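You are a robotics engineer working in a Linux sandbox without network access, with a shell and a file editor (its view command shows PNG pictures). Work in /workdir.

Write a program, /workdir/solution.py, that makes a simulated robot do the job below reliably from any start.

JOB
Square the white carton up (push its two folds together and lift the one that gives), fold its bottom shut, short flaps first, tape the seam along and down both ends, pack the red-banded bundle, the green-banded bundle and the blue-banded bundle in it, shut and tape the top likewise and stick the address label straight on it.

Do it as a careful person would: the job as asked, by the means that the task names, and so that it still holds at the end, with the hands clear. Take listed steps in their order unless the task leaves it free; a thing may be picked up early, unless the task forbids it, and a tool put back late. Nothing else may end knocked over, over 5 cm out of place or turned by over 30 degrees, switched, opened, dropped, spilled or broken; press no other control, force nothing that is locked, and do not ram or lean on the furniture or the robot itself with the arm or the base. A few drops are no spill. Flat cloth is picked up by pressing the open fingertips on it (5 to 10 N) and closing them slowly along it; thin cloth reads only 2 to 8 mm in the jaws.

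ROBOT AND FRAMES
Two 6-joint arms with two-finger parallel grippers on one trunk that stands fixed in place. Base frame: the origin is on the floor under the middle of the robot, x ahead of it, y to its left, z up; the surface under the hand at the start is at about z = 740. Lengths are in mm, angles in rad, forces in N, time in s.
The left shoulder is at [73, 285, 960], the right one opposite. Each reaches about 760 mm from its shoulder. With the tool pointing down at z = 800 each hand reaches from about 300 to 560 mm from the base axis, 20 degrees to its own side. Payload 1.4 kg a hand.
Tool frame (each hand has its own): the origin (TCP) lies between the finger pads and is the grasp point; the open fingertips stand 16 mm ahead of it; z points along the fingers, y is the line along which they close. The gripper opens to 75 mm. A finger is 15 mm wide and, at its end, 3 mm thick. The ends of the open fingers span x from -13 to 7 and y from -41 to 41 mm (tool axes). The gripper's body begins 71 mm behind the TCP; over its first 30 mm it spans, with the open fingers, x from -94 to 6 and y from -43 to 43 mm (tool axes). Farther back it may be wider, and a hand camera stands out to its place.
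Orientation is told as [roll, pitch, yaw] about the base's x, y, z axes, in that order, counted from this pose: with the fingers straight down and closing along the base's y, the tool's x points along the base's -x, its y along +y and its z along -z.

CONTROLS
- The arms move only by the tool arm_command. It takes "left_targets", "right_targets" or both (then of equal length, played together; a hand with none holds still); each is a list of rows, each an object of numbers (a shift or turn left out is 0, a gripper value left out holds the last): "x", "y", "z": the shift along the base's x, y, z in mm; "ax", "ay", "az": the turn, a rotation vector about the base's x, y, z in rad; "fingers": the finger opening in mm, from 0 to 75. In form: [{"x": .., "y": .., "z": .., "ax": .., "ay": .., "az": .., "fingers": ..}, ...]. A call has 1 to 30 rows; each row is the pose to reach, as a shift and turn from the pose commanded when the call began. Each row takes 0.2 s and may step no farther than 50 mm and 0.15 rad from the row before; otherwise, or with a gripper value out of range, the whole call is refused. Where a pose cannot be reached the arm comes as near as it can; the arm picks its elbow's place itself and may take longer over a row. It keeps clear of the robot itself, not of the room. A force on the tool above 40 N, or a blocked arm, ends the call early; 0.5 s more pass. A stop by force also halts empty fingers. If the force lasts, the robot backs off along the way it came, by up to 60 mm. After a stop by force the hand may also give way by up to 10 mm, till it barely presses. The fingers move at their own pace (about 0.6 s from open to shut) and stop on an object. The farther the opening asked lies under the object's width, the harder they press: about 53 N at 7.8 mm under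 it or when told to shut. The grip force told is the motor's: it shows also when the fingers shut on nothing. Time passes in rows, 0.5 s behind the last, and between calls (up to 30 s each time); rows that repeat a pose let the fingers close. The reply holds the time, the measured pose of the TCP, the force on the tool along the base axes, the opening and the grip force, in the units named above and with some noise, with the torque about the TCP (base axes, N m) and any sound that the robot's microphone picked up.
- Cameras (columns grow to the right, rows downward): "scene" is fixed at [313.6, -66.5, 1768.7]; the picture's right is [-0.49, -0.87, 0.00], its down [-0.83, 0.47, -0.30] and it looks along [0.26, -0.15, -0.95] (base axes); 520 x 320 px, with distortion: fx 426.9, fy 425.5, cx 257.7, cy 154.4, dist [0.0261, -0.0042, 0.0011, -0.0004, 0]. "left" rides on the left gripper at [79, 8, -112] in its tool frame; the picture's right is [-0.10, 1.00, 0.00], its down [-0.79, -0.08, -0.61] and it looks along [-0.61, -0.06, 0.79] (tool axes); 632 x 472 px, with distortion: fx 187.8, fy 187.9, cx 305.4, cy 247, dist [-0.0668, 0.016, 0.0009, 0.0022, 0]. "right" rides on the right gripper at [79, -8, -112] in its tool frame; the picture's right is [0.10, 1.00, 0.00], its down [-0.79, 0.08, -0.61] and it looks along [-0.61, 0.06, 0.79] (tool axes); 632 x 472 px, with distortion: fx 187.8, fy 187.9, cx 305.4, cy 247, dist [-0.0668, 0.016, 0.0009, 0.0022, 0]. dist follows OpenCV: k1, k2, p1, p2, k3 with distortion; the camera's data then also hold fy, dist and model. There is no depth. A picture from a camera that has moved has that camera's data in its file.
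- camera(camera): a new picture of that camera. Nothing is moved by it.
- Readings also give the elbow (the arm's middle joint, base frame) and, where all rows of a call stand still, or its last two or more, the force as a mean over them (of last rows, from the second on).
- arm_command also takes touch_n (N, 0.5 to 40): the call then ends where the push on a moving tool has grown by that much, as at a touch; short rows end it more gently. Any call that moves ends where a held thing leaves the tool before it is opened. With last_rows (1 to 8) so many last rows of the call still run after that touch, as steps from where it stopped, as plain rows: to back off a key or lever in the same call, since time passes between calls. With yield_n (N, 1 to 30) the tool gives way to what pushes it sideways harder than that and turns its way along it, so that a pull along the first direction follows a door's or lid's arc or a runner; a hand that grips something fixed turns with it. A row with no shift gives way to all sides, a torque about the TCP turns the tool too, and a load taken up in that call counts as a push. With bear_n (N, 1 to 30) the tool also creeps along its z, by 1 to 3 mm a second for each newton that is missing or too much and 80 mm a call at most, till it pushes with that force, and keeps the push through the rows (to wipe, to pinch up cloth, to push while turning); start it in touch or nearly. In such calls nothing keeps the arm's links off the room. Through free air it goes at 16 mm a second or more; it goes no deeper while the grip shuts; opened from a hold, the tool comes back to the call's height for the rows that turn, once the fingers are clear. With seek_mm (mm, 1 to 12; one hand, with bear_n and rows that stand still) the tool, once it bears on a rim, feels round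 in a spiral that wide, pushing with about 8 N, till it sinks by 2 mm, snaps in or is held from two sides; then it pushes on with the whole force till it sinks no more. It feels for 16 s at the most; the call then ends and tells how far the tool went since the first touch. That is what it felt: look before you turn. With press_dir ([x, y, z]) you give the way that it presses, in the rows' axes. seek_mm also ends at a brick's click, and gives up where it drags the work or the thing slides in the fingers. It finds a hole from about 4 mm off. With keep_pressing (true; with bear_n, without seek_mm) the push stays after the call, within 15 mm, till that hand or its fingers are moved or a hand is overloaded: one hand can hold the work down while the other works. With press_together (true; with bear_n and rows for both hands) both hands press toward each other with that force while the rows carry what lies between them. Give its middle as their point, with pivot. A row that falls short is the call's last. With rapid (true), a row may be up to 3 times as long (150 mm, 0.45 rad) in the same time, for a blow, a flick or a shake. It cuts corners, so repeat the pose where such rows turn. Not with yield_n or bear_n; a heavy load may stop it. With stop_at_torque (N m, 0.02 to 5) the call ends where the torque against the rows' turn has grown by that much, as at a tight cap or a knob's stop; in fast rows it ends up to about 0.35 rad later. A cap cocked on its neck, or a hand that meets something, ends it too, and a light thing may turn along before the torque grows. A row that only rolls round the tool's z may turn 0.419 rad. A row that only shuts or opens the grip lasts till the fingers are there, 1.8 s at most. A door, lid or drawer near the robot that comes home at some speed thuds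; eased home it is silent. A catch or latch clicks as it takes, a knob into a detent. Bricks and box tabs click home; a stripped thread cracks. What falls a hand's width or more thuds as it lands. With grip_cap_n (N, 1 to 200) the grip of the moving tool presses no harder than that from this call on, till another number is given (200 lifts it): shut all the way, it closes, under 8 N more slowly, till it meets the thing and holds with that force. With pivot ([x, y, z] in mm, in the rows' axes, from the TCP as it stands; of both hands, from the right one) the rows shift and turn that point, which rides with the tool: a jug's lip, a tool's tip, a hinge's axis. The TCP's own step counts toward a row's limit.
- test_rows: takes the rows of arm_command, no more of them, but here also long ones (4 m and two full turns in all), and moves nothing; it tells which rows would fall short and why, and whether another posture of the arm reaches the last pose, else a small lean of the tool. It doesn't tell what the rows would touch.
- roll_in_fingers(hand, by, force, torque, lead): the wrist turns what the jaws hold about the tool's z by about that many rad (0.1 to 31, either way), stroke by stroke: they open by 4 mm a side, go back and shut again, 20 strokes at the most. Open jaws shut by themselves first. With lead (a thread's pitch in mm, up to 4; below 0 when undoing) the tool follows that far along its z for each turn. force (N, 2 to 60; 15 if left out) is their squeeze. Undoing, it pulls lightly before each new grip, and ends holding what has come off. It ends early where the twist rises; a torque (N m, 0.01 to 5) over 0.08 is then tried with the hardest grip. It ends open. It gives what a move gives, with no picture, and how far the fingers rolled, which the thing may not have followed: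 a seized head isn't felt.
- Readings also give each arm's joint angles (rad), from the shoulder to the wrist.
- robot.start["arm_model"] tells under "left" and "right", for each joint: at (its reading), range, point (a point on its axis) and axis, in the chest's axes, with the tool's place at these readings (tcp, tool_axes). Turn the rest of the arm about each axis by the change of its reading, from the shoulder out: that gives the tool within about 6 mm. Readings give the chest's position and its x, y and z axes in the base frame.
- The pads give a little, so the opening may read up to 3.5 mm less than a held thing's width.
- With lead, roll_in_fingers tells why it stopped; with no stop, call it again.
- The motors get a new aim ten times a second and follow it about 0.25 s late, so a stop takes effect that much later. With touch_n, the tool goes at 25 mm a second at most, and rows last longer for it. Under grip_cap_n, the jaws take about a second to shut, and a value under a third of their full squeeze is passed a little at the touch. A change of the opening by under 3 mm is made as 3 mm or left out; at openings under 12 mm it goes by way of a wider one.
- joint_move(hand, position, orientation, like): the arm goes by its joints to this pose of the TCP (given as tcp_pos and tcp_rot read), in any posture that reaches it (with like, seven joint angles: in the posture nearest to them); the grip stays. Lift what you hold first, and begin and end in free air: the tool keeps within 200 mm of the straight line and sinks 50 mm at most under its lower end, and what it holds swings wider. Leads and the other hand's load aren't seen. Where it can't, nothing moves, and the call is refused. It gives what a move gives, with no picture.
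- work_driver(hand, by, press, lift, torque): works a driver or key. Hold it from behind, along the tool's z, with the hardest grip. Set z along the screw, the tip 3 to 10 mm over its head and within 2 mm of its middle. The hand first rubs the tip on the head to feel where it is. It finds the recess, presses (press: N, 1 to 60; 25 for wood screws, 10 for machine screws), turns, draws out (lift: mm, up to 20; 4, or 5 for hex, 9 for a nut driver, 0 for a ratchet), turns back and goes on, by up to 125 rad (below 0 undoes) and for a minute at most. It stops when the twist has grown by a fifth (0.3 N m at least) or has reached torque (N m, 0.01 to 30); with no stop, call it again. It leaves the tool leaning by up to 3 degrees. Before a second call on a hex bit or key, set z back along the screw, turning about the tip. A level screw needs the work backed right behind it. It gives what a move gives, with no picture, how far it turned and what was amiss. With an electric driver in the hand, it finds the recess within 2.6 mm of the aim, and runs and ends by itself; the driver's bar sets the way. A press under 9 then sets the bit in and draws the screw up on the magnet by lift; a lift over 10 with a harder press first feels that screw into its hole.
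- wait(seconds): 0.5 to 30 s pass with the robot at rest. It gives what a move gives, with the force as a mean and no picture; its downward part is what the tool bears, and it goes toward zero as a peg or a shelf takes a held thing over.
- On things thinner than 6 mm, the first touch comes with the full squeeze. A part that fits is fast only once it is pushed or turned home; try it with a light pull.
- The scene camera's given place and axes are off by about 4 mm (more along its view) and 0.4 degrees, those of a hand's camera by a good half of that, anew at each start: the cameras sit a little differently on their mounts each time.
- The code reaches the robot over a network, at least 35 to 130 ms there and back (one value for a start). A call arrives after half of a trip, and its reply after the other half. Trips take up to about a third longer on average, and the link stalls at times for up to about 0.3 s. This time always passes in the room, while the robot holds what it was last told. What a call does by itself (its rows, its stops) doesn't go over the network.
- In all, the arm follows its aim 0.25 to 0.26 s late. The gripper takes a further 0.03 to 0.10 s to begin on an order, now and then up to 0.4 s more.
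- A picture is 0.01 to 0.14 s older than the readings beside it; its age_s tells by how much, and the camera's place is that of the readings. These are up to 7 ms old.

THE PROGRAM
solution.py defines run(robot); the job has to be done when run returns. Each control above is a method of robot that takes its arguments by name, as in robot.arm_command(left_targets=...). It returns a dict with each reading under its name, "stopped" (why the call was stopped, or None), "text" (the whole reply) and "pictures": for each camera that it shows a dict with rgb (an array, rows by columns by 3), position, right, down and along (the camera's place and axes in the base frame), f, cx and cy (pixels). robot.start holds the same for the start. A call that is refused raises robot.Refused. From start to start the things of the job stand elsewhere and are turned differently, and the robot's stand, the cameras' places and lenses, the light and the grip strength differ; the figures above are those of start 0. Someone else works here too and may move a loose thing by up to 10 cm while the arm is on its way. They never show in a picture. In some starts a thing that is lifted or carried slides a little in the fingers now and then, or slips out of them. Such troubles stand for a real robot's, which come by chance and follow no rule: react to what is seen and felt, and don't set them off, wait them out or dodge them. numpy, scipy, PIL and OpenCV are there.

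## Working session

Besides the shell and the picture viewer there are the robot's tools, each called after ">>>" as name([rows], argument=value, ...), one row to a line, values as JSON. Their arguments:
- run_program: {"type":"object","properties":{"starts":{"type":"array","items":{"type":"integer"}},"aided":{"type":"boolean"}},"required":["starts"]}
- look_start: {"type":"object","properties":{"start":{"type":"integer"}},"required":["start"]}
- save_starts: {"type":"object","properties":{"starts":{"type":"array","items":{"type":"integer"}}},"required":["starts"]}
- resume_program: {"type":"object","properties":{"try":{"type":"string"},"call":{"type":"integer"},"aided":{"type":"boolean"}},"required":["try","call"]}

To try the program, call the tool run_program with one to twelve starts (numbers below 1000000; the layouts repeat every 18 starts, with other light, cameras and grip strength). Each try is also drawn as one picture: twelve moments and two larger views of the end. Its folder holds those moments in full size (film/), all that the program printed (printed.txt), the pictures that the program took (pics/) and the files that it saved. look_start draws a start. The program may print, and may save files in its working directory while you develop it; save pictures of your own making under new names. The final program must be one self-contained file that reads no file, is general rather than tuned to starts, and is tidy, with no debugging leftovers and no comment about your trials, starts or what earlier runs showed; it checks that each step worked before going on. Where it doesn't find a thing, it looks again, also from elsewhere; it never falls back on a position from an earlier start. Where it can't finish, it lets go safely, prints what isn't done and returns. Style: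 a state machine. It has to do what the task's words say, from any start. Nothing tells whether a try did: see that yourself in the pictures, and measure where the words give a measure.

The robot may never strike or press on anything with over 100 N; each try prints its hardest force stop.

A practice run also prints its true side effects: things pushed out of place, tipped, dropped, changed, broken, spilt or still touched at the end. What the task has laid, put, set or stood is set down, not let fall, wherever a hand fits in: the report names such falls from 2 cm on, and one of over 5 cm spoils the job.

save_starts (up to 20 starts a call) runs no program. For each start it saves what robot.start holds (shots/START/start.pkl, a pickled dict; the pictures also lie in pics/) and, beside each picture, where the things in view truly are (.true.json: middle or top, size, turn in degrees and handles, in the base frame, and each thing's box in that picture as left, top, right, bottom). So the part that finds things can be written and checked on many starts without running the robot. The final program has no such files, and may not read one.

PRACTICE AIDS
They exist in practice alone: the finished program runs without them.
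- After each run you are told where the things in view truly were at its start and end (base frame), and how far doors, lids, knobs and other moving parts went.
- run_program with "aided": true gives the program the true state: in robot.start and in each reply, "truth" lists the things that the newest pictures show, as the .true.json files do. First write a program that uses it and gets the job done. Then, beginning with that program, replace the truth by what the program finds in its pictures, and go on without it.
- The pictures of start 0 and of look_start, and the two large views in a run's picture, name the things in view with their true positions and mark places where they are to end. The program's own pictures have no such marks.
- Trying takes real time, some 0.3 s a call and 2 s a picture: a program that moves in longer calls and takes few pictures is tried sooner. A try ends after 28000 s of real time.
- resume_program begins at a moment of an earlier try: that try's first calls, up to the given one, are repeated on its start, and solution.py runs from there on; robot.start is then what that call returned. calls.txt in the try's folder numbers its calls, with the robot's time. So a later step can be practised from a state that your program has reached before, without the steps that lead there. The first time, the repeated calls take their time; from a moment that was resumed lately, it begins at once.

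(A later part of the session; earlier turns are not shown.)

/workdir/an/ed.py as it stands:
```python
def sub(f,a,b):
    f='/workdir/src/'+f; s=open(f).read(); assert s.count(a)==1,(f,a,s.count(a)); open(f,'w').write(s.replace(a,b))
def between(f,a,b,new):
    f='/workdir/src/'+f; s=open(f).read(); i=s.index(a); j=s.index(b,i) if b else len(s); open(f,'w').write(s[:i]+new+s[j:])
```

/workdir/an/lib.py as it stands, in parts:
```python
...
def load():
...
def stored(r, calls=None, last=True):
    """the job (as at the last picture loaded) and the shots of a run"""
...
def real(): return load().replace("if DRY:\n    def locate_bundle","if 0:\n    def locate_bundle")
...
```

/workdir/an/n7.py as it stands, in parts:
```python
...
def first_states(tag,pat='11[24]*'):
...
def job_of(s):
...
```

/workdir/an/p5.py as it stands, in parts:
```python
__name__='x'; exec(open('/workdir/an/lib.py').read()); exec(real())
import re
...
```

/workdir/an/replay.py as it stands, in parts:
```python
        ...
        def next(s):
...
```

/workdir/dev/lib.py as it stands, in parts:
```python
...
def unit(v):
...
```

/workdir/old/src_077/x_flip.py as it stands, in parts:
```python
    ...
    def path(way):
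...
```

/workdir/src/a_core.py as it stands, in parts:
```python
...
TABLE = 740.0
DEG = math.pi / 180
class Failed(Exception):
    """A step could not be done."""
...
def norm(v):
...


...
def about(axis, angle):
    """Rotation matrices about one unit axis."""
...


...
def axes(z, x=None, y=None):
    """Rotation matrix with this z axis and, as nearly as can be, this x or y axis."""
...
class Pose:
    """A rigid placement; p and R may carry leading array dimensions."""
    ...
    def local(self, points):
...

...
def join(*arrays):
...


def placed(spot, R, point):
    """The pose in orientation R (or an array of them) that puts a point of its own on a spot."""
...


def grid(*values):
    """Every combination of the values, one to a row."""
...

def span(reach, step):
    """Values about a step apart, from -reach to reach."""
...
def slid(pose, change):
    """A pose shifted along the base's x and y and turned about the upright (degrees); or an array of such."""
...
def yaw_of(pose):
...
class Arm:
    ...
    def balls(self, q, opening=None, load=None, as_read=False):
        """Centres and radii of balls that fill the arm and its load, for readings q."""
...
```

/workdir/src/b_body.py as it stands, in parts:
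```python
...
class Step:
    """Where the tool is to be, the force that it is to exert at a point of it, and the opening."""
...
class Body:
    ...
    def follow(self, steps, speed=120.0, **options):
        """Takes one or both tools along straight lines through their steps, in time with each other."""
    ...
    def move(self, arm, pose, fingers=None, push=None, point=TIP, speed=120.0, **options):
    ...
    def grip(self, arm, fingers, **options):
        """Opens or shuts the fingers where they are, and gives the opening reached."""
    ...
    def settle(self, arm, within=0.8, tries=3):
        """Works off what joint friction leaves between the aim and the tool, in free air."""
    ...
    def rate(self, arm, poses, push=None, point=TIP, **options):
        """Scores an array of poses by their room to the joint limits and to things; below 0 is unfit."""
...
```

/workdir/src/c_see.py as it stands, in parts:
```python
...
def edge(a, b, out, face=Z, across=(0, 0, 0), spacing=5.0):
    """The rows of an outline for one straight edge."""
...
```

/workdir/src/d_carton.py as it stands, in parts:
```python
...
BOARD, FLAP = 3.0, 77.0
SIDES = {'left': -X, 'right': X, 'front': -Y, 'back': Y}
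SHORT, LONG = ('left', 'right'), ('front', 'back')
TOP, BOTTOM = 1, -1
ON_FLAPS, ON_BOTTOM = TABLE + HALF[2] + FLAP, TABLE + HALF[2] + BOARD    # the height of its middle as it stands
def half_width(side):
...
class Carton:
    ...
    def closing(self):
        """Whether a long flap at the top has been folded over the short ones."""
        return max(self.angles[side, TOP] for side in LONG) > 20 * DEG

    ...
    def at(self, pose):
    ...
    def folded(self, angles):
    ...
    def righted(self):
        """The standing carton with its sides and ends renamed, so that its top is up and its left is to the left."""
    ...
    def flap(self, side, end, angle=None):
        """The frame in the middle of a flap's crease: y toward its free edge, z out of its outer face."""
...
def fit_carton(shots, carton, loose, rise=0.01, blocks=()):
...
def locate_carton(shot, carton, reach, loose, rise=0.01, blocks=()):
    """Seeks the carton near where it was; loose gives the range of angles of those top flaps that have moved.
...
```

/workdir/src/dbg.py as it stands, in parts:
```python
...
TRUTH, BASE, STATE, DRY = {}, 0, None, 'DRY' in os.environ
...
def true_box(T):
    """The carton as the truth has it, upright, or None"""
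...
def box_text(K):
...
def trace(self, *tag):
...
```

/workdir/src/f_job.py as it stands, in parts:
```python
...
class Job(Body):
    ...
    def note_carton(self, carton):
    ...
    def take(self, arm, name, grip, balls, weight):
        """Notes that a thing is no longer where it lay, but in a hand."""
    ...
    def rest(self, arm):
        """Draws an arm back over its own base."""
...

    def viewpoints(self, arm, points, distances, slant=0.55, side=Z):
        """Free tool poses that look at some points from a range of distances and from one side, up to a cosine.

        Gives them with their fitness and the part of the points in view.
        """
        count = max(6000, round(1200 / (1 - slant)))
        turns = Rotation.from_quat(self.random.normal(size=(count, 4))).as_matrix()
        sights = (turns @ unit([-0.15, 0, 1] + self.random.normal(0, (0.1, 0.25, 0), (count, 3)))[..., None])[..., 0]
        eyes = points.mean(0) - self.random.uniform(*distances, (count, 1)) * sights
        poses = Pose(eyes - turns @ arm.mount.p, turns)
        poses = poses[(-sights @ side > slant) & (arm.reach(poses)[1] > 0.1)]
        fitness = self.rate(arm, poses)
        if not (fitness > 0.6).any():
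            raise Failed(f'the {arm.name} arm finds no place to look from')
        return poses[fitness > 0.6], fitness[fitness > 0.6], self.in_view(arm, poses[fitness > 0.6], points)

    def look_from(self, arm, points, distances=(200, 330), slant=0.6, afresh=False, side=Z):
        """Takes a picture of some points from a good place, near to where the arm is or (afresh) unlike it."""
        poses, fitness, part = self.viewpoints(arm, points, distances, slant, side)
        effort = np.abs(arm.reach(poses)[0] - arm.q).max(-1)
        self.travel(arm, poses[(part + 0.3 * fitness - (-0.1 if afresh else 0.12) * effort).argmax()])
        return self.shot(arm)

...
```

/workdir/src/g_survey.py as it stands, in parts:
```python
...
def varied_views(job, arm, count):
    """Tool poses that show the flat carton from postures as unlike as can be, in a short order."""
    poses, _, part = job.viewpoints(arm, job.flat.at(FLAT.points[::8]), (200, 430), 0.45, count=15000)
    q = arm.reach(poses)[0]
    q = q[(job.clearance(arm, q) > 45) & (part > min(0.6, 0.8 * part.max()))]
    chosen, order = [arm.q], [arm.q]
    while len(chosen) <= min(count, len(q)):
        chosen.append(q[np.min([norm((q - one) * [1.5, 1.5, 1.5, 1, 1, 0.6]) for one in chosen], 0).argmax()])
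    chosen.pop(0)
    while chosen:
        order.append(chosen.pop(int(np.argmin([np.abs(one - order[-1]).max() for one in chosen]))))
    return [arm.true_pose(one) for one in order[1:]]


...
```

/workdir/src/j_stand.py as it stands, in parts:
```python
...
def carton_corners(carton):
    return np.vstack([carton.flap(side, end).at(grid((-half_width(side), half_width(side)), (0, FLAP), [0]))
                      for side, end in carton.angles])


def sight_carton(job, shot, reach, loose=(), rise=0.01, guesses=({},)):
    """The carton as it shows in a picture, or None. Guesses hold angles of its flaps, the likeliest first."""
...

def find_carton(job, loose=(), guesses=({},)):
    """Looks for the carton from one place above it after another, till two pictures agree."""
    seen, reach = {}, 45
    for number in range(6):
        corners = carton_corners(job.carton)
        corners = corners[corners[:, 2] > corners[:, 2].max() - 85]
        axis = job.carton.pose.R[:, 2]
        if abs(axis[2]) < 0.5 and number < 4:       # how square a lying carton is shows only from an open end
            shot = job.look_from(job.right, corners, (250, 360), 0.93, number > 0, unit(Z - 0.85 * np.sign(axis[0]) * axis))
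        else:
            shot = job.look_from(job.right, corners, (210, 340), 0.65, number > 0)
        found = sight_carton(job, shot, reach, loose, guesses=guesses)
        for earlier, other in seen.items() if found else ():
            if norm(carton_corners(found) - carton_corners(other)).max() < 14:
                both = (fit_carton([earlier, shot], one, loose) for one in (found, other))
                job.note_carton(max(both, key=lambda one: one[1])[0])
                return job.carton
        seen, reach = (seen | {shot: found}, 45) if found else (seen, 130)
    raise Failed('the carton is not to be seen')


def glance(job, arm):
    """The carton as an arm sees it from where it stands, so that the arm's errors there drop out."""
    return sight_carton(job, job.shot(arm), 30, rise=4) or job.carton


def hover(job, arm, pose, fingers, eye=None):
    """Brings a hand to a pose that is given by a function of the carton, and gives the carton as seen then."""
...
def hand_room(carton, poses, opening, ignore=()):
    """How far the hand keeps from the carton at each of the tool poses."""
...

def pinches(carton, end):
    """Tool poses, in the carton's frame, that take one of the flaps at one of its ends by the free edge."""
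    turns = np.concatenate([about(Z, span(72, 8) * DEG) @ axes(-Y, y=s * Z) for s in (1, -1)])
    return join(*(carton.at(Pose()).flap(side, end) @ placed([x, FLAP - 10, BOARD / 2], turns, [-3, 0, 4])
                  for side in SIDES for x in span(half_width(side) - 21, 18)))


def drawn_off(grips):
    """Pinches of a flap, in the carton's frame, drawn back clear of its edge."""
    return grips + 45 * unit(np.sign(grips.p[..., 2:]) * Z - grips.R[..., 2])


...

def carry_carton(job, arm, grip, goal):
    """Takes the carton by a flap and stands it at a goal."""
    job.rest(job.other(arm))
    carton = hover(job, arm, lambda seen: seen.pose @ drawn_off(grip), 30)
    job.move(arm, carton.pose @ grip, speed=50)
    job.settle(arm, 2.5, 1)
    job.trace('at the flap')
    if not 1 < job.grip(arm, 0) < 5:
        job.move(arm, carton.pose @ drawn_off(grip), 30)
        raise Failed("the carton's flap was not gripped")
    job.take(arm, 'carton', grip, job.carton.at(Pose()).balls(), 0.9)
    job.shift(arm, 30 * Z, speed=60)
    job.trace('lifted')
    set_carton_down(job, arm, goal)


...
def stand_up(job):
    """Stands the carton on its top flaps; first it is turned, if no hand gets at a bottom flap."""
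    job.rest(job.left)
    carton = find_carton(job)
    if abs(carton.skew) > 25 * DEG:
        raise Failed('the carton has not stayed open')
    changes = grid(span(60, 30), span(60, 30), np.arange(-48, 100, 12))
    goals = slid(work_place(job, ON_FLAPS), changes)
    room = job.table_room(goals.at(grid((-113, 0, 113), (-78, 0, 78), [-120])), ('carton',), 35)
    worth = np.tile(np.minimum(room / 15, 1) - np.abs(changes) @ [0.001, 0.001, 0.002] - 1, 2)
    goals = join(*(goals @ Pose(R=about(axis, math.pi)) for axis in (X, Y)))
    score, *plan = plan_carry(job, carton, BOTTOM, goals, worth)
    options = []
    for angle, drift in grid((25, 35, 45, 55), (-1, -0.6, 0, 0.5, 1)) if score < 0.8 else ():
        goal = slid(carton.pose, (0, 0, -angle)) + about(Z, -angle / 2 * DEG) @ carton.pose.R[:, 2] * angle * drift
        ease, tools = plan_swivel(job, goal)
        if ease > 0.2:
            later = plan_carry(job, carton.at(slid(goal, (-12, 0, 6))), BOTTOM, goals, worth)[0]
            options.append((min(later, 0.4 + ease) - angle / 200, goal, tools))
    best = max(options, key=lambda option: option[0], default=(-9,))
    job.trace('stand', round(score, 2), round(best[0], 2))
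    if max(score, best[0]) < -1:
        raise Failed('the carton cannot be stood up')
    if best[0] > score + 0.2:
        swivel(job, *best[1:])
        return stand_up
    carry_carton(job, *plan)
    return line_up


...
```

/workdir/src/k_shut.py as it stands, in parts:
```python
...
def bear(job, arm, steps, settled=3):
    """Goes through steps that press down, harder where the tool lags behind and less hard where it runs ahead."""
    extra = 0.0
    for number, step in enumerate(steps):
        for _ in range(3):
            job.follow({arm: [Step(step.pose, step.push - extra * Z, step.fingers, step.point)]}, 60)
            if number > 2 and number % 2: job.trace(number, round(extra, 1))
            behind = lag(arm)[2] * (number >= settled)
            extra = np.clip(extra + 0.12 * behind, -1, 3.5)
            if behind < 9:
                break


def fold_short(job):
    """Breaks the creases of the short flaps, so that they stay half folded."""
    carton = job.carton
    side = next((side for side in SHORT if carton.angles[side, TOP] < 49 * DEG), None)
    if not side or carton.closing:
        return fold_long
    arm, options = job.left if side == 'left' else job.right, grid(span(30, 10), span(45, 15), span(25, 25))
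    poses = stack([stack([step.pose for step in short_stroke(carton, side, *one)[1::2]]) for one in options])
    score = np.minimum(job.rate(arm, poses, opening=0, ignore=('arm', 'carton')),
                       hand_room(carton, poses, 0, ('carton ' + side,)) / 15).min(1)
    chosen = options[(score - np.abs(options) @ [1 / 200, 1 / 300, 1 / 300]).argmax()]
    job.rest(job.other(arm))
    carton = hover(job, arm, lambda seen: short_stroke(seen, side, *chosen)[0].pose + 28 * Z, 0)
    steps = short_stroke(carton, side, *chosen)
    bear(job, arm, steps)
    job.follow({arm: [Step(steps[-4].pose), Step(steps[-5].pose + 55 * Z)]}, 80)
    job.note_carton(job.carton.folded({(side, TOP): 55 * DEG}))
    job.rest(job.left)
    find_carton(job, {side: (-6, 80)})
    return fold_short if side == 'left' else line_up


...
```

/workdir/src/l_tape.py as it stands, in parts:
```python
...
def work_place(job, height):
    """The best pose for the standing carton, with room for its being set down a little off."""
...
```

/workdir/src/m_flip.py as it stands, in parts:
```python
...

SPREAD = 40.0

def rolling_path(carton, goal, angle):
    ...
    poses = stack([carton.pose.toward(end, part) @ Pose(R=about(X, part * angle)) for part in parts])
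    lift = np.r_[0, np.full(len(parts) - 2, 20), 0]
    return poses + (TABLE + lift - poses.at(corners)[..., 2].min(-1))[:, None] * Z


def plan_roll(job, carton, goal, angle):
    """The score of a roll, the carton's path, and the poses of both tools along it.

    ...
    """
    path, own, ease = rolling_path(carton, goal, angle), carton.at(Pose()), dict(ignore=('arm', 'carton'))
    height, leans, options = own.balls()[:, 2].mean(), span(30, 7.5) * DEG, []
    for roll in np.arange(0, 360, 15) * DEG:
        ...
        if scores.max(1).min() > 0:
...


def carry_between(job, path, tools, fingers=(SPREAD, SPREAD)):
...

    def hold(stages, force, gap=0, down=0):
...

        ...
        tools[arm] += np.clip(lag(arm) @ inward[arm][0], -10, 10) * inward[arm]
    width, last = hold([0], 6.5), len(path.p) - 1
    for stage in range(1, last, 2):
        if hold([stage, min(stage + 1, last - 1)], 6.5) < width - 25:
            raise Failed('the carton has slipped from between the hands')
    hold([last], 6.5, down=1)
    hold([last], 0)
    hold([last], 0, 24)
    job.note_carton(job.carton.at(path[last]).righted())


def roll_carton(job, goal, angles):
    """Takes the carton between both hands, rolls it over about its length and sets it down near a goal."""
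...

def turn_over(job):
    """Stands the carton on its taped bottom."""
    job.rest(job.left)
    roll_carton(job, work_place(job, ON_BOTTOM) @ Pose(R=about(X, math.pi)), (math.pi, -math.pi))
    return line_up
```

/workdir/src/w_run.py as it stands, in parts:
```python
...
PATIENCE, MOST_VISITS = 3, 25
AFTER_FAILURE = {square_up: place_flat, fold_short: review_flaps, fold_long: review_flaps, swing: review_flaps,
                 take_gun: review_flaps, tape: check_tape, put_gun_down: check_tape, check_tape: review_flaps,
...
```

```bash
cd /workdir && python3 - <<'E'
import sys; sys.path.insert(0,'/workdir/an')
from ed import *
sub('f_job.py',"slant=0.55, side=Z):","slant, side=Z, count=15000):")
sub('f_job.py',"        count = max(6000, round(1200 / (1 - slant)))\n","")
sub('f_job.py',"self.viewpoints(arm, points, distances, slant, side)","self.viewpoints(arm, points, distances, slant, side, round(1200 / min(1 - slant, 0.2)))")
sub('g_survey.py',", 0.45, count=15000)",", 0.45)")
E
for d in runs/117* runs/116*; do echo "== $d"; grep -A3 -E "\-> line_up" $d/printed.txt | grep -E "find_carton" | cut -c1-80 | tr '\n' ' ' | sed 's/ *find_carton//g' | cut -c1-200; echo; grep -E "line up" $d/printed.txt | sed 's/.*th //; s/|.*//' | tr '\n' ';' | cut -c1-200; echo; done
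```

```text
== runs/117_start111
 (-17 -3 1 y-0.6 s-0 1 1 -0 4) (-15 -4 1 y-1.0 s1 1 -1 0 0) (-16 -4 -3 y-0.3 s-1 -0 0 0 0) (-16 -3 -3 y-0.5 s-1 -0 -0 1 -1) (-16 -3 -3 y-0.5 s-1 -1 0 1 -0) (-17 -4 -2 y-0.6 s-1 -1 -1 1 -1) 

96 L-0 R-0 F0 B0 ;93 L52 R53 F-1 B-1 ;88 L-0 R0 F1 B1 ;88 L-0 R0 F1 B1 ;88 L-0 R0 F0 B1 ;88 L51 R51 F0 B1 ;

== runs/117_start112


== runs/117_start113


== runs/117_start114


== runs/117_start115
 (-1 3 1 y0.4 s-1 0 1 1 -0) (-1 2 1 y0.1 s-0 -0 -1 2 -2) (1 4 -3 y0.2 s-0 -1 -1 1 -1) (-1 6 -3 y0.3 s-0 -0 -1 1 -2) (1 4 -3 y0.1 s-0 -0 0 1 -1) (-1 4 -3 y0.1 s-0 -0 -1 1 -2) (1 4 -3 y0.1 s-0 -1 -1 1 -

96 L-0 R-0 F0 B0 ;93 L54 R54 F-1 B-0 ;88 L0 R0 F1 B1 ;88 L0 R0 F2 B1 ;88 L-0 R0 F1 B1 ;88 L-0 R0 F0 B1 ;88 L-0 R0 F0 B1 ;88 L52 R53 F0 B1 ;

== runs/117_start116
 (-1 -3 1 y-0.4 s-1 1 2 -20 3) (1 -5 1 y-0.5 s-1 2 2 -9 4) (1 -4 1 y-0.1 s0 1 4 -1 6) (-0 -6 1 y-0.2 s-1 2 3 -1 3) (-5 -2 1 y-0.3 s-2 4 2 3 4) (1 -3 1 y-0.8 s-0 2 2 -2 5) (0 -2 1 y-1.3 s0 3 1 -1 3) (-

98 L-1 R-1 F20 B1 ;98 L-1 R-1 F20 B1 ;100 L-1 R-1 F12 B1 ;100 L-1 R-1 F12 B1 ;87 L1 R-1 F13 B1 ;96 L1 R-1 F12 B1 ;98 L1 R-1 F14 B1 ;86 L1 R-1 F15 B0 ;100 L1 R-1 F12 B0 ;100 L-0 R-1 F14 B0 ;86 L1 R-1 F

== runs/117_start117
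 (-8 -3 1 y-0.3 s0 2 0 1 1) (-7 -3 1 y-0.4 s1 2 1 1 3) (-7 -5 1 y-0.3 s-0 -0 0 1 0) (-6 -1 -3 y-0.3 s-0 1 0 -0 -0) (-8 -4 -3 y0.1 s-0 -0 0 2 1) (-8 -3 -3 y-0.2 s-0 0 -1 2 -3) (-5 -4 -3 y-0.0 s-0 0 0 1

99 L-0 R1 F-0 B0 ;100 L-0 R1 F0 B0 ;93 L52 R54 F-1 B-1 ;88 L0 R0 F1 B0 ;88 L0 R0 F1 B0 ;88 L0 R0 F1 B0 ;88 L0 R0 F1 B0 ;88 L52 R52 F1 B0 ;

== runs/117_start118
 (-10 -0 1 y0.2 s-1 2 2 -0 1) (-10 2 1 y-0.2 s0 2 -7 3 1) (-8 3 1 y-0.4 s0 1 1 0 2) 

97 L0 R-0 F-0 B0 ;93 L53 R54 F-1 B0 ;93 L52 R57 F-1 B0 ;

== runs/117_start120


== runs/117_start121
 (-15 0 1 y-0.3 s1 3 -0 0 3) (-15 2 1 y-0.0 s1 3 1 1 3) (-14 -1 1 y-0.1 s0 1 -2 2 1) (-17 0 1 y0.0 s-0 0 -2 -0 -1) (-16 -2 -3 y0.1 s-2 -1 1 -1 -0) (-16 -1 -3 y0.2 s-2 -1 1 -0 -0) (-16 -3 -3 y0.1 s-2 0

96 L-0 R-0 F0 B0 ;97 L-0 R-0 F0 B0 ;93 L52 R53 F-1 B-1 ;94 L52 R53 F-1 B-1 ;88 L-0 R0 F1 B1 ;88 L-0 R0 F0 B1 ;88 L-0 R0 F1 B1 ;88 L-0 R0 F1 B1 ;88 L-0 R0 F0 B1 ;88 L56 R52 F0 B1 ;88 L56 R52 F-1 B1 ;88

== runs/117_start122


== runs/117_start124
 (-0 0 1 y-0.3 s0 1 1 0 1) (-0 0 1 y-0.2 s1 1 1 0 1) (-1 -1 1 y-0.1 s-1 2 1 -0 4) (-0 -1 1 y0.0 s-1 1 2 -1 3) (-0 -3 1 y-0.1 s-1 0 3 -2 3) (-1 -1 1 y0.0 s-1 1 2 -2 5) (-1 -1 1 y0.2 s-1 2 2 -2 2) (0 -1

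95 L-0 R0 F5 B1 ;86 L1 R0 F6 B1 ;95 L1 R0 F5 B1 ;96 L1 R0 F4 B1 ;96 L1 R0 F5 B1 ;86 L1 R0 F6 B1 ;95 L1 R0 F5 B1 ;96 L1 R0 F4 B1 ;96 L1 R0 F5 B1 ;

== runs/116_start111


== runs/116_start112


== runs/116_start113


== runs/116_start114


== runs/116_start115


== runs/116_start116


== runs/116_start117


== runs/116_start118


== runs/116_start120


== runs/116_start121


== runs/116_start122


== runs/116_start124
```

```bash
cd /workdir && cat an/k4.py | head -40; cat an/lib.py | head -60; cat an/p4.py
```

```text
exec(open('/workdir/an/lib.py').read()); exec(load())
def state(r,call):
    job=Job(Rb(1)); rec=[x for x in records(rundir(r)+'/state.pkl') if x[0]<=call][-1]; thaw(job,pickle.loads(rec[2])); return job
if __name__=='__main__':
  job=state('112_start7',207); K=job.carton
  changes = grid(span(60, 30), span(60, 30), np.arange(-48, 100, 12))
  goals = slid(work_place(job, ON_FLAPS), changes)
  room = job.table_room(goals.at(grid((-113, 0, 113), (-78, 0, 78), [-120])), ('carton',), 35)
  worth = np.tile(np.minimum(room / 15, 1) - np.abs(changes) @ [0.001, 0.001, 0.002] - 1, 2)
  goals = join(*(goals @ Pose(R=about(axis, math.pi)) for axis in (X, Y)))
  for yaw in map(int,sys.argv[1:]):
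    for y in (-50,-130,-210,-290):
        out=[]
        for x in (330,370,410,450,490):
            k=Carton(flat_pose(x,y,yaw*DEG)@Pose([0,0,77],about(X,-math.pi/2)),4*DEG); job.note_carton(k)
            s,arm,*_=plan_carry(job,k,BOTTOM,goals,worth); out.append('  -  ' if s<-1 else f'{s:.2f}{arm.name[0]}')
        print(yaw,y,*out)
import glob,pickle,json,os,sys
os.environ['DRY']='1'
def load():
    return ''.join(open(f).read() for f in sorted(glob.glob('/workdir/src/[a-w]_*.py'))+['/workdir/src/dbg.py'])
def truth(n):
    return {t['name']:t for f in glob.glob(f'/workdir/shots/{n}/pics/*.true.json') for t in json.load(open(f))['things']}
class Rb:
    def __init__(s,n=1): s.start=pickle.load(open(f'/workdir/shots/{n}/start.pkl','rb'))
def records(f):
    out=[]; f=open(f,'rb')
    while True:
        try: out.append(pickle.load(f))
        except EOFError: return out
def rundir(r): return sorted(glob.glob(f'/workdir/runs/{r}'+('' if '_' in r else '*')))[-1]
def stored(r, calls=None, last=True):
    """the job (as at the last picture loaded) and the shots of a run"""
    d=rundir(r); job=Job(Rb(1)); shots=[]
    recs=records(d+'/shots.pkl'); files=sorted((f for f in glob.glob(d+'/pics/*.png') if 'scene' not in f), key=lambda f:int(os.path.basename(f).split('_')[0]))[-len(recs):]
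    for (call,name,pic,fz,T),f in zip(recs,files):
        if calls is not None and call not in calls: continue
        TRUTH.clear(); thaw(job,fz); pic['rgb']=cv2.imread(f)[...,::-1].copy()
        s=Shot(job,getattr(job,name),pic); s.call=call; s.truth=T; shots.append(s)
    return job,shots
def draw(s, *outlines, gamma=0.8, blocks=()):
    im=(255*(s.rgb/255.)**gamma).astype(np.uint8)[...,::-1].copy(); im[s.blank]=im[s.blank]*0.6+(40,0,40); c=s.camera()
    for o,col in zip(outlines,((0,255,0),(0,0,255),(255,0,0),(0,255,255),(255,0,255),(255,255,0))*3):
        ok=o.faces(c.p)
        for t in blocks: ok&=~t.hides(c.p,o.points)
        for p in s.pixels(c.local(o.points[ok])):
            if np.abs(p).max()<2000: im[min(max(int(p[1]+.5),0),im.shape[0]-1),min(max(int(p[0]+.5),0),im.shape[1]-1)]=col; cv2.circle(im,(int(p[0]+.5),int(p[1]+.5)),1,col,-1)
    im=im[::-1,::-1].copy(); cv2.putText(im,str(getattr(s,'call',''))+s.arm.name[0],(30,40),0,0.7,(0,255,255),2); return im
def sheet(ims,n=3,scale=0.75,name='a'):
    ims=[cv2.resize(i,None,fx=scale,fy=scale,interpolation=cv2.INTER_AREA if scale<1 else cv2.INTER_CUBIC) for i in ims]
    while len(ims)%n: ims.append(ims[0]*0)
    cv2.imwrite(f'/workdir/v/{name}.png',np.vstack([np.hstack(ims[i:i+n]) for i in range(0,len(ims),n)]))
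os.makedirs('/tmp/dry',exist_ok=True); os.chdir('/tmp/dry')
def real(): return load().replace("if DRY:\n    def locate_bundle","if 0:\n    def locate_bundle")
def kdiff(K,T):
    d=K.pose.p-T.pose.p; return f"({d[0]:.0f} {d[1]:.0f} {d[2]:.0f} y{wrap(yaw_of(K.pose)-yaw_of(T.pose))/DEG:.1f} s{(K.skew-T.skew)/DEG:.1f} "+' '.join(f'{(K.angles[s,1]-T.angles[s,1])/DEG:.0f}' for s in SIDES)+')'
def upright(s, at=None, size=260, zoom=2.0):
    """the picture turned upright, cut round a point of the room"""
    c=s.camera(); h,w=s.rgb.shape[:2]; im=(255*(s.rgb/255.)**0.7).astype(np.uint8)[...,::-1].copy()
    at=c.at([0,0,200]) if at is None else np.asarray(at,float)
    p,q=s.pixels(c.local(np.array([at,at+Z]))); a=np.degrees(np.arctan2(*(q-p)*[1,-1]))
    M=cv2.getRotationMatrix2D(tuple(p),a,zoom); n=int(size*zoom); M[:,2]+=n/2-p
    im=cv2.warpAffine(im,M,(n,n),flags=cv2.INTER_CUBIC); cv2.putText(im,str(s.call)+s.arm.name[0],(8,24),0,0.7,(0,255,255),2); return im
__name__='x'; exec(open('/workdir/an/lib.py').read()); exec(real())
ims=[]
for c in (166,169,176,179,182,184):
    job,shots=stored('117_start116',(c,)); s=shots[0]; TRUTH.clear(); TRUTH.update(s.truth); T=true_box(s.truth); K0=job.carton
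    K=sight_carton(job,s,45) or K0
    print(c,kdiff(K0,T),kdiff(K,T),np.round(s.camera().p),T.skew/DEG)
    others=[t for n,t in job.things.items() if not n.startswith(('carton','wall'))]
    f=fit_carton([s],Carton(T.pose,T.skew,K0.angles),{},0.01,others); g=fit_carton([s],K,{},0.01,others); print('   from truth',kdiff(f[0],T),round(f[1],2),'vs',round(g[1],2))
    ims.append(draw(s,K.outline(),T.outline(),blocks=list(T.blocks().values())))
sheet(ims,3,0.85)
```

```bash
cd /workdir && python3 - <<'E'
import sys; sys.path.insert(0,'/workdir/an')
from ed import *
between('j_stand.py','def find_carton(','def glance(','''def find_carton(job, loose=(), guesses=({},), along=None):
    """Looks for the carton from one place above it after another, till two pictures agree.

    Along is an axis of the carton; looking along it shows best how the boards beside it lean.
    """
    seen, reach = {}, 45
    for number in range(6):
        corners, pose = carton_corners(job.carton), job.carton.pose
        corners = corners[corners[:, 2] > corners[:, 2].max() - 85]
        if along is None or number > 3:
            shot = job.look_from(job.right, corners, (210, 340), 0.65, number > 0)
        else:
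            way = pose.R @ along * np.sign(pose.local(job.right.base) @ along)
            shot = job.look_from(job.right, corners, (250, 360), 0.93, number > 0, unit(Z + 0.85 * way))
        found = sight_carton(job, shot, reach, loose, guesses=guesses)
        for earlier, other in seen.items() if found else ():
            if norm(carton_corners(found) - carton_corners(other)).max() < 14:
                both = (fit_carton([earlier, shot], one, loose) for one in (found, other))
                job.note_carton(max(both, key=lambda one: one[1])[0])
                return job.carton
        seen, reach = (seen | {shot: found}, 45) if found else (seen, 130)
    raise Failed('the carton is not to be seen')


''')
sub('j_stand.py','''    carton = find_carton(job)
    if abs(carton.skew)''','''    carton = find_carton(job, along=Z)
    if abs(carton.skew)''')
between('j_stand.py','def pinches(','def drawn_off(','''def flap_pinches(side):
    """Tool poses, in a flap's frame, that take it by the free edge."""
    turns = np.concatenate([about(Z, span(72, 8) * DEG) @ axes(-Y, y=s * Z) for s in (1, -1)])
    return join(*(placed([x, FLAP - 10, BOARD / 2], turns, [-3, 0, 4]) for x in span(half_width(side) - 21, 18)))


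def pinches(carton, end):
    """Tool poses, in the carton's frame, that take one of the flaps at one of its ends."""
    return join(*(carton.at(Pose()).flap(side, end) @ flap_pinches(side) for side in SIDES))


''')
between('j_stand.py','def carry_carton(',"    job.take(arm, 'carton'",'''def pinch_flap(job, arm, grip):
    """Shuts the fingers on a flap, and gives the carton as the hand has seen it."""
    job.rest(job.other(arm))
    carton = hover(job, arm, lambda seen: seen.pose @ drawn_off(grip), 30)
    job.move(arm, carton.pose @ grip, speed=50)
    job.settle(arm, 2.5, 1)
    job.trace('at the flap')
    if not 1 < job.grip(arm, 0) < 5:
        job.move(arm, carton.pose @ drawn_off(grip), 30)
        raise Failed("the carton's flap was not gripped")
    return carton


def carry_carton(job, arm, grip, goal):
    """Takes the carton by a flap and stands it at a goal."""
    pinch_flap(job, arm, grip)
''')
sub('d_carton.py',"for side in LONG) > 20 * DEG","for side in LONG) > 30 * DEG")
sub('k_shut.py','''            if behind < 9:
                break
''','''            if behind < 9:
                break
        if behind > 22:
            raise Failed('a flap does not give')
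''')
sub('k_shut.py','''def fold_short(job):
    """Breaks the creases of the short flaps, so that they stay half folded."""
    carton = job.carton
    side = next((side for side in SHORT if carton.angles[side, TOP] < 49 * DEG), None)
    if not side or carton.closing:
        return fold_long
''','''def spread(job):
    """Bends the long flap outward that leans in most, since the short ones catch on it."""
    job.rest(job.left)
    carton = find_carton(job, dict.fromkeys(SHORT, (-6, 80)) | dict.fromkeys(LONG, (-12, 28)), along=X)
    own, side = carton.at(Pose()), max(LONG, key=lambda side: carton.angles[side, TOP])
    lean = carton.angles[side, TOP] / DEG
    job.trace('spread', side, round(lean, 1))
    if lean < 0.5:
        return line_up
    angles = np.interp(range(6), (0, 3, 5), (lean, max(-8 - lean, -28), -3)) * DEG
    grips = flap_pinches(side)
    tools, options = own.flap(side, TOP, angles)[:, None] @ grips, []
    for arm in job.arms:
        score = job.rate(arm, carton.pose @ join(tools, drawn_off(tools[::5])), opening=24, touching=True,
                         ignore=('arm', 'carton')).min(0)
        score = np.minimum(score, hand_room(own, tools[0], 24) / 10) - np.abs(grips.p[:, 0]) / 200
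        options.append((score.max(), arm, tools[:, score.argmax()]))
    _, arm, tools = max(options, key=lambda option: option[0])
    pose = pinch_flap(job, arm, tools[0]).pose
    job.follow({arm: [Step(pose @ tool, -6 * Z) for tool in tools] + [Step(pose @ tools[-1])]}, 30)
    job.grip(arm, 30)
    job.move(arm, pose @ drawn_off(tools[-1]), speed=60)
    job.note_carton(job.carton.folded({(side, TOP): 0.0}))
    return line_up


def fold_short(job):
    """Breaks the creases of the short flaps, so that they stay half folded."""
    carton = job.carton
    side = next((side for side in SHORT if carton.angles[side, TOP] < 49 * DEG), None)
    if not side or carton.closing:
        return fold_long
    if max(carton.angles[side, TOP] for side in LONG) > (6 + 2 * job.visits[spread]) * DEG:
        return spread
''')
sub('w_run.py',"fold_short: review_flaps","fold_short: spread")
E
grep -n "FAIL\|->" runs/117_start118/printed.txt | tail -12; grep -A22 "\-> turn_over" runs/117_start118/printed.txt | cut -c1-170 | head -40
cat > an/q1.py <<'E'
__name__='x'; exec(open('/workdir/an/lib.py').read()); exec(real())
import time
def resting(K,q):
    P=K.pose@Pose(R=about(X,q*math.pi/2)); K=K.at(P); return K.at(P+(TABLE-carton_corners(K)[:,2].min())*Z)
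run=sys.argv[1]
for c in map(int,sys.argv[2:]):
    job,shots=stored(run,(c,)); s=shots[0]; TRUTH.clear(); TRUTH.update(s.truth); T=true_box(s.truth); K0=job.carton
    others=[t for n,t in job.things.items() if not n.startswith(('carton','wall'))]
    print(c,box_text(K0),'|',box_text(T))
    for q,reach in ((0,45),(0,130),(1,130),(-1,130),(2,130)):
        t=time.time(); K,part=locate_carton(s,resting(K0,q),reach,{},0.01,others); print('  ',q,reach,round(part,2),np.round(K.pose.p),round(yaw_of(K.pose)/DEG),round(time.time()-t,1))
E
python3 - <<'E'
import pickle
f=open('/workdir/runs/117_start118/shots.pkl','rb'); o=[]
while True:
    try: o.append(pickle.load(f)[0])
    except EOFError: break
print(o[-30:])
E
```

```text
150:[363] -> tape t=0 real=1064
168:[398] -> put_gun_down t=793 real=1212
171:[407] -> check_tape t=814 real=1244
177:[417] -> turn_over t=0 real=1277
192:[436] -> line_up t=888 real=1340
199:  FAIL 453 Failed the carton is not to be seen at: line_up:2022 < g:3170 < find_carton:1873
201:[456] -> line_up t=946 real=1405
208:  FAIL 470 Failed the carton is not to be seen at: line_up:2022 < g:3170 < find_carton:1873
210:[473] -> line_up t=997 real=1465
217:  FAIL 487 Failed the carton is not to be seen at: line_up:2022 < g:3170 < find_carton:1873
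219:[490] -> line_up t=1045 real=1512
226:  FAIL 505 Failed the carton is not to be seen at: line_up:2022 < g:3170 < find_carton:1873
[417] -> turn_over t=0 real=1277
   [418] roll [0.16 0.16 0.16 0.16 0.17 0.16 0.17 0.16 0.52 0.16] [ 464.  -176.   793.5] [ 424.  -176.   790.5] | [ 416. -192.  866.] yaw -95  th 92 L90 R90 F90 B90 | l2,
   [424] 0 0 | [ 416. -192.  866.] yaw -95  th 92 L90 R90 F90 B90 | l-1,-1,4 r1,-0,-3
   [425] 0 3 | [ 416. -192.  866.] yaw -95  th 92 L90 R90 F90 B90 | l3,-2,6 r0,-2,-1
   [426] 0 6.5 | [ 416. -192.  866.] yaw -94  th 92 L90 R90 F90 B90 | l0,0,5 r-0,-1,-1
   [427] 2 6.5 | [ 418. -192.  898.] yaw -94 [0.   0.18 0.98] th 92 L90 R90 F90 B90 | l1,2,4 r1,-2,-5
   [428] 4 6.5 | [ 422. -191.  902.] yaw -92 [0.02 0.49 0.87] th 92 L90 R90 F90 B90 | l3,4,6 r2,-2,-3
   [429] 6 6.5 | [ 428. -190.  878.] yaw -92 [0.   0.69 0.72] th 92 L90 R90 F90 B90 f7 | l4,14,11 r3,0,1
   [430] 8 6.5 | [ 432. -187.  877.] yaw 89 [ 0.    0.72 -0.7 ] th 88 L-1 R0 F7 B1 | l-4,10,-10 r-3,7,-6
   [431] 10 6.5 | [ 425. -184.  866.] yaw 91 [-0.05  0.95 -0.3 ] th 88 L-1 R0 F1 B1 | l-2,-4,-5 r-2,-1,0
   [432] 12 6.5 | [ 421. -180.  843.] yaw 90 [-0.1   0.98  0.18] th 88 L-1 R0 F1 B1 | l-0,-6,-5 r-1,4,1
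   [433] 13 6.5 | [ 426. -182.  832.] yaw 89 [-0.07  0.99  0.12] th 88 L-1 R0 F1 B1 | l-4,8,5 r-4,6,3
   [434] 14 6.5 | [ 430. -187.  818.] yaw 89 [ 0.  1. -0.] th 88 L-1 R0 F1 B1 | l-8,24,6 r-8,3,5
   [435] 14 0 | [ 429. -183.  818.] yaw 88 [ 0.  1. -0.] th 88 L-1 R0 F1 B1 | l-0,9,4 r-5,2,0
   [436] 14 0 | [ 429. -183.  818.] yaw 88 [ 0.  1. -0.] th 88 L-1 R0 F1 B1 | l-2,-2,-1 r1,-0,-1
[436] -> line_up t=888 real=1340
   sight_carton 439r None
   sight_carton 441r None
   sight_carton 444r None
   sight_carton 447r None
   sight_carton 450r None
   sight_carton 453r None
  FAIL 453 Failed the carton is not to be seen at: line_up:2022 < g:3170 < find_carton:1873
[366, 401, 410, 412, 414, 417, 439, 441, 444, 447, 450, 453, 458, 460, 463, 466, 468, 470, 475, 477, 479, 482, 485, 487, 492, 494, 496, 499, 502, 505]
```

```bash
cd /workdir && python3 an/q1.py 117_start118 439 441 444 447 2>&1 | cut -c1-200; for r in 117_start111 117_start115; do c=$(grep -A18 "\-> turn_over" runs/$r/printed.txt | grep sight_carton | head -1 | awk '{print $2}' | tr -d r); python3 an/q1.py $r $c; done
```

```text
439 [ 424. -176.  791.] yaw -88  th 87 L0 R1 F0 B2 | [ 429. -183.  818.] yaw 88 [0. 1. 0.] th 88 L-1 R0 F0 B1
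   0 45 0.22 [ 442. -180.  791.] -92 0.3
   0 130 0.21 [ 442. -180.  790.] -92 0.4
   1 130 0.18 [ 490. -185.  819.] -92 0.4
   -1 130 0.63 [ 416. -180.  819.] -91 0.4
   2 130 0.32 [ 498. -178.  868.] -92 0.4
441 [ 424. -176.  791.] yaw -88  th 87 L0 R1 F0 B2 | [ 429. -183.  818.] yaw 88 [0. 1. 0.] th 88 L-1 R0 F0 B1
   0 45 0.11 [ 435. -186.  791.] -93 0.3
   0 130 0.18 [ 444. -186.  791.] -92 0.4
   1 130 0.66 [ 493. -195.  819.] -92 0.4
   -1 130 0.8 [ 418. -182.  819.] -92 0.4
   2 130 0.54 [ 445. -200.  867.] -92 0.3
444 [ 424. -176.  791.] yaw -88  th 87 L0 R1 F0 B2 | [ 429. -183.  818.] yaw 88 [0. 1. 0.] th 88 L-1 R0 F0 B1
   0 45 0.32 [ 442. -181.  790.] -92 0.3
   0 130 0.34 [ 442. -181.  791.] -92 0.4
   1 130 0.4 [ 493. -187.  819.] -91 0.4
   -1 130 0.48 [ 413. -181.  819.] -92 0.4
   2 130 0.42 [ 431. -200.  867.] -92 0.4
447 [ 424. -176.  791.] yaw -88  th 87 L0 R1 F0 B2 | [ 429. -183.  818.] yaw 88 [0. 1. 0.] th 88 L-1 R0 F0 B1
   0 45 0.08 [ 442. -184.  791.] -88 0.3
   0 130 0.17 [ 464. -193.  791.] -92 0.4
   1 130 0.8 [ 492. -194.  819.] -92 0.4
   -1 130 0.91 [ 418. -181.  819.] -91 0.4
   2 130 0.25 [ 453. -178.  868.] -86 0.4
360 [ 450. -224.  791.] yaw -88  th 88 L-0 R-0 F0 B2 | [ 458. -222.  793.] yaw -92  th 88 L-0 R0 F1 B1
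   0 45 0.77 [ 443. -226.  791.] -92 0.3
   0 130 0.75 [ 443. -226.  791.] -92 0.4
   1 130 0.21 [ 491. -230.  817.] -92 0.4
   -1 130 0.68 [ 418. -229.  817.] -92 0.4
   2 130 0.54 [ 437. -233.  867.] -92 0.4
389 [ 452. -127.  791.] yaw -84  th 88 L-1 R0 F-0 B0 | [ 449. -129.  793.] yaw -85  th 88 L0 R0 F1 B1
   0 45 0.86 [ 449. -125.  791.] -85 0.3
   0 130 0.86 [ 449. -125.  791.] -85 0.4
   1 130 0.21 [ 502. -111.  818.] -88 0.4
   -1 130 0.51 [ 424. -127.  818.] -85 0.4
   2 130 0.58 [ 448. -126.  867.] -85 0.4
```

```bash
cd /workdir && cat > an/q2.py <<'E'
exec(open('/workdir/an/n7.py').read())
for n,(r,s) in first_states('turn_over','1[01]*').items():
    job=job_of(s); goal=work_place(job, ON_BOTTOM) @ Pose(R=about(X, math.pi)); plans=[]
    for change in grid((0, -20, -40, -60, -85), (0, 25), [0]):
        if max((plan for plan in plans), default=0) < 0.45:
            plans += [plan_roll(job, job.carton, slid(goal, change), angle)[0] for angle in (math.pi,-math.pi)]
    print(n,r,np.round(job.carton.pose.p[:2]),np.round(goal.p[:2]),np.round(plans,2))
E
timeout 500 python3 an/q2.py
python3 - <<'E'
import sys; sys.path.insert(0,'/workdir/an')
from ed import *
sub('j_stand.py',"(0, FLAP), [0]))","(0, FLAP), [BOARD]))")
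sub('m_flip.py',"SPREAD = 40.0","SPREAD, SQUEEZE = 54.0, 8.0")
sub('m_flip.py','''    lift = np.r_[0, np.full(len(parts) - 2, 20), 0]
    return poses + (TABLE + lift - poses.at(corners)[..., 2].min(-1))[:, None] * Z
''','''    low = poses.at(corners)[..., 2].min(-1)
    lagging = np.minimum(low, (poses @ Pose(R=about(X, -0.16 * angle * parts))).at(corners)[..., 2].min(-1))
    return poses + (TABLE - np.r_[low[0], lagging[1:-1] - 20, low[-1]])[:, None] * Z
''')
sub('m_flip.py',"height, leans, options = own.balls()[:, 2].mean(), span","height, leans, options = own.balls()[:, 2].mean() / 2, span")
sub('m_flip.py',"hold([0], 6.5), len","hold([0], SQUEEZE), len")
sub('m_flip.py',"last - 1)], 6.5)","last - 1)], SQUEEZE)")
sub('m_flip.py',"hold([last], 6.5, down=1)","hold([last], SQUEEZE, down=1)")
sub('m_flip.py',"job.note_carton(job.carton.at(path[last]).righted())","job.note_carton(job.carton.at(path[last]))")
between('m_flip.py','def turn_over(',None,'''def turn_over(job):
    """Stands the carton on its taped bottom."""
    job.rest(job.left)
    goal = work_place(job, ON_BOTTOM) @ Pose(R=about(X, 0 if job.carton.taped else math.pi))
    up = job.carton.pose.R[2] * goal.R[2, 2]
    roll_carton(job, goal, (math.pi, -math.pi) if up[2] < -0.5 else [-math.pi / 2 * np.sign(up[1])])
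    return review_carton


def review_carton(job):
    """Sees which side the carton has come to rest on."""
    job.rest(job.left)
    shots = [job.look_from(job.right, carton_corners(job.carton), (260, 380), 0.75, afresh) for afresh in (False, True)]
    options = []
    for yaw, quarters in grid([0] if job.seams else (0, -60, 60), range(4 if job.seams else 2)):
        guess = job.carton.at(slid(job.carton.pose, (0, 0, yaw)) @ Pose(R=about(X, quarters * math.pi / 2)))
        guess = guess.at(guess.pose + (TABLE - carton_corners(guess)[:, 2].min()) * Z)
        fits = sorted((locate_carton(shot, guess, 130, {}) for shot in shots), key=lambda one: -one[1])
        options.append((fits[0][1] + fits[1][1] + 0.15 * (yaw == quarters == 0), fits[0][0]))
    carton = max(options, key=lambda option: option[0])[1]
    job.trace('review', np.round([option[0] for option in options], 2))
    upright = abs(carton.pose.R[2, 2]) > 0.5
    job.note_carton(carton.righted() if upright else carton)
    if job.seams and not (upright and job.carton.taped):
        return turn_over
    return line_up if upright else stand_up
''')
sub('w_run.py','''AFTER_FAILURE = {square_up: place_flat, fold_short: spread, fold_long: review_flaps, swing: review_flaps,
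                 take_gun: review_flaps, tape: check_tape, put_gun_down: check_tape, check_tape: review_flaps,
                 pack: line_up, take_label: reach_label, stick_label: review_label}     # other states are tried again''',
'''AFTER_FAILURE = {square_up: place_flat, stand_up: review_carton, line_up: review_carton, fold_short: spread,
                 fold_long: review_flaps, swing: review_flaps, take_gun: review_flaps, tape: check_tape,
                 put_gun_down: check_tape, check_tape: review_flaps, turn_over: review_carton, pack: line_up,
                 take_label: reach_label, stick_label: review_label}     # other states are tried again''')
E
echo; timeout 500 python3 an/q2.py
```

```text
0 114_start108 [ 486. -178.] [ 520. -164.] [0.72 0.6 ]
1 112_start1 [ 489. -151.] [ 506. -140.] [0.67 0.74]
3 117_start111 [ 379. -241.] [ 450. -224.] [0.26 0.7 ]
6 100_start6 [ 438. -199.] [ 464. -200.] [-0.96 -0.37 -0.96 -0.49 -0.82  0.14 -0.74  0.03 -0.54  0.45]
7 117_start115 [ 459. -149.] [ 492. -152.] [-0.13 -0.13  0.33  0.34 -0.05 -0.05  0.27  0.27 -0.15 -0.15  0.59  0.51]
9 117_start117 [ 469. -148.] [ 492. -152.] [0.72 0.68]
10 117_start118 [ 405. -189.] [ 464. -176.] [0.16 0.16 0.16 0.16 0.17 0.16 0.17 0.16 0.52 0.16]
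11 112_start11 [ 466. -164.] [ 492. -140.] [0.76 0.72]
13 117_start121 [ 378. -237.] [ 380. -224.] [0.76 0.7 ]
15 114_start123 [ 361. -238.] [ 450. -224.] [0.06 0.6 ]
17 114_start125 [ 476. -188.] [ 506. -164.] [0.76 0.7 ]

0 114_start108 [ 486. -178.] [ 520. -164.] [0.72 0.41]
1 112_start1 [ 489. -151.] [ 506. -140.] [0.67 0.56]
3 117_start111 [ 379. -241.] [ 450. -224.] [0.23 0.41 0.23 0.25 0.23 0.56]
6 100_start6 [ 438. -199.] [ 464. -200.] [-1.09 -0.36 -1.02 -0.31 -0.82  0.18 -0.74  0.18 -0.54  0.39 -0.45  0.39 -0.37  0.39 -0.37  0.39 -9.    0.39 -9.    0.39]
7 117_start115 [ 459. -149.] [ 492. -152.] [-0.13 -0.13  0.33  0.33 -0.05 -0.05  0.19  0.19 -0.19 -0.19  0.56  0.34]
9 117_start117 [ 469. -148.] [ 492. -152.] [0.64 0.49]
10 117_start118 [ 405. -189.] [ 464. -176.] [0.13 0.26 0.13 0.23 0.15 0.23 0.14 0.21 0.51 0.21]
11 112_start11 [ 466. -164.] [ 492. -140.] [0.82 0.49]
13 117_start121 [ 378. -237.] [ 380. -224.] [0.83 0.49]
15 114_start123 [ 361. -238.] [ 450. -224.] [0.03 0.41 0.13 0.25 0.05 0.55]
17 114_start125 [ 476. -188.] [ 506. -164.] [0.83 0.41]
```

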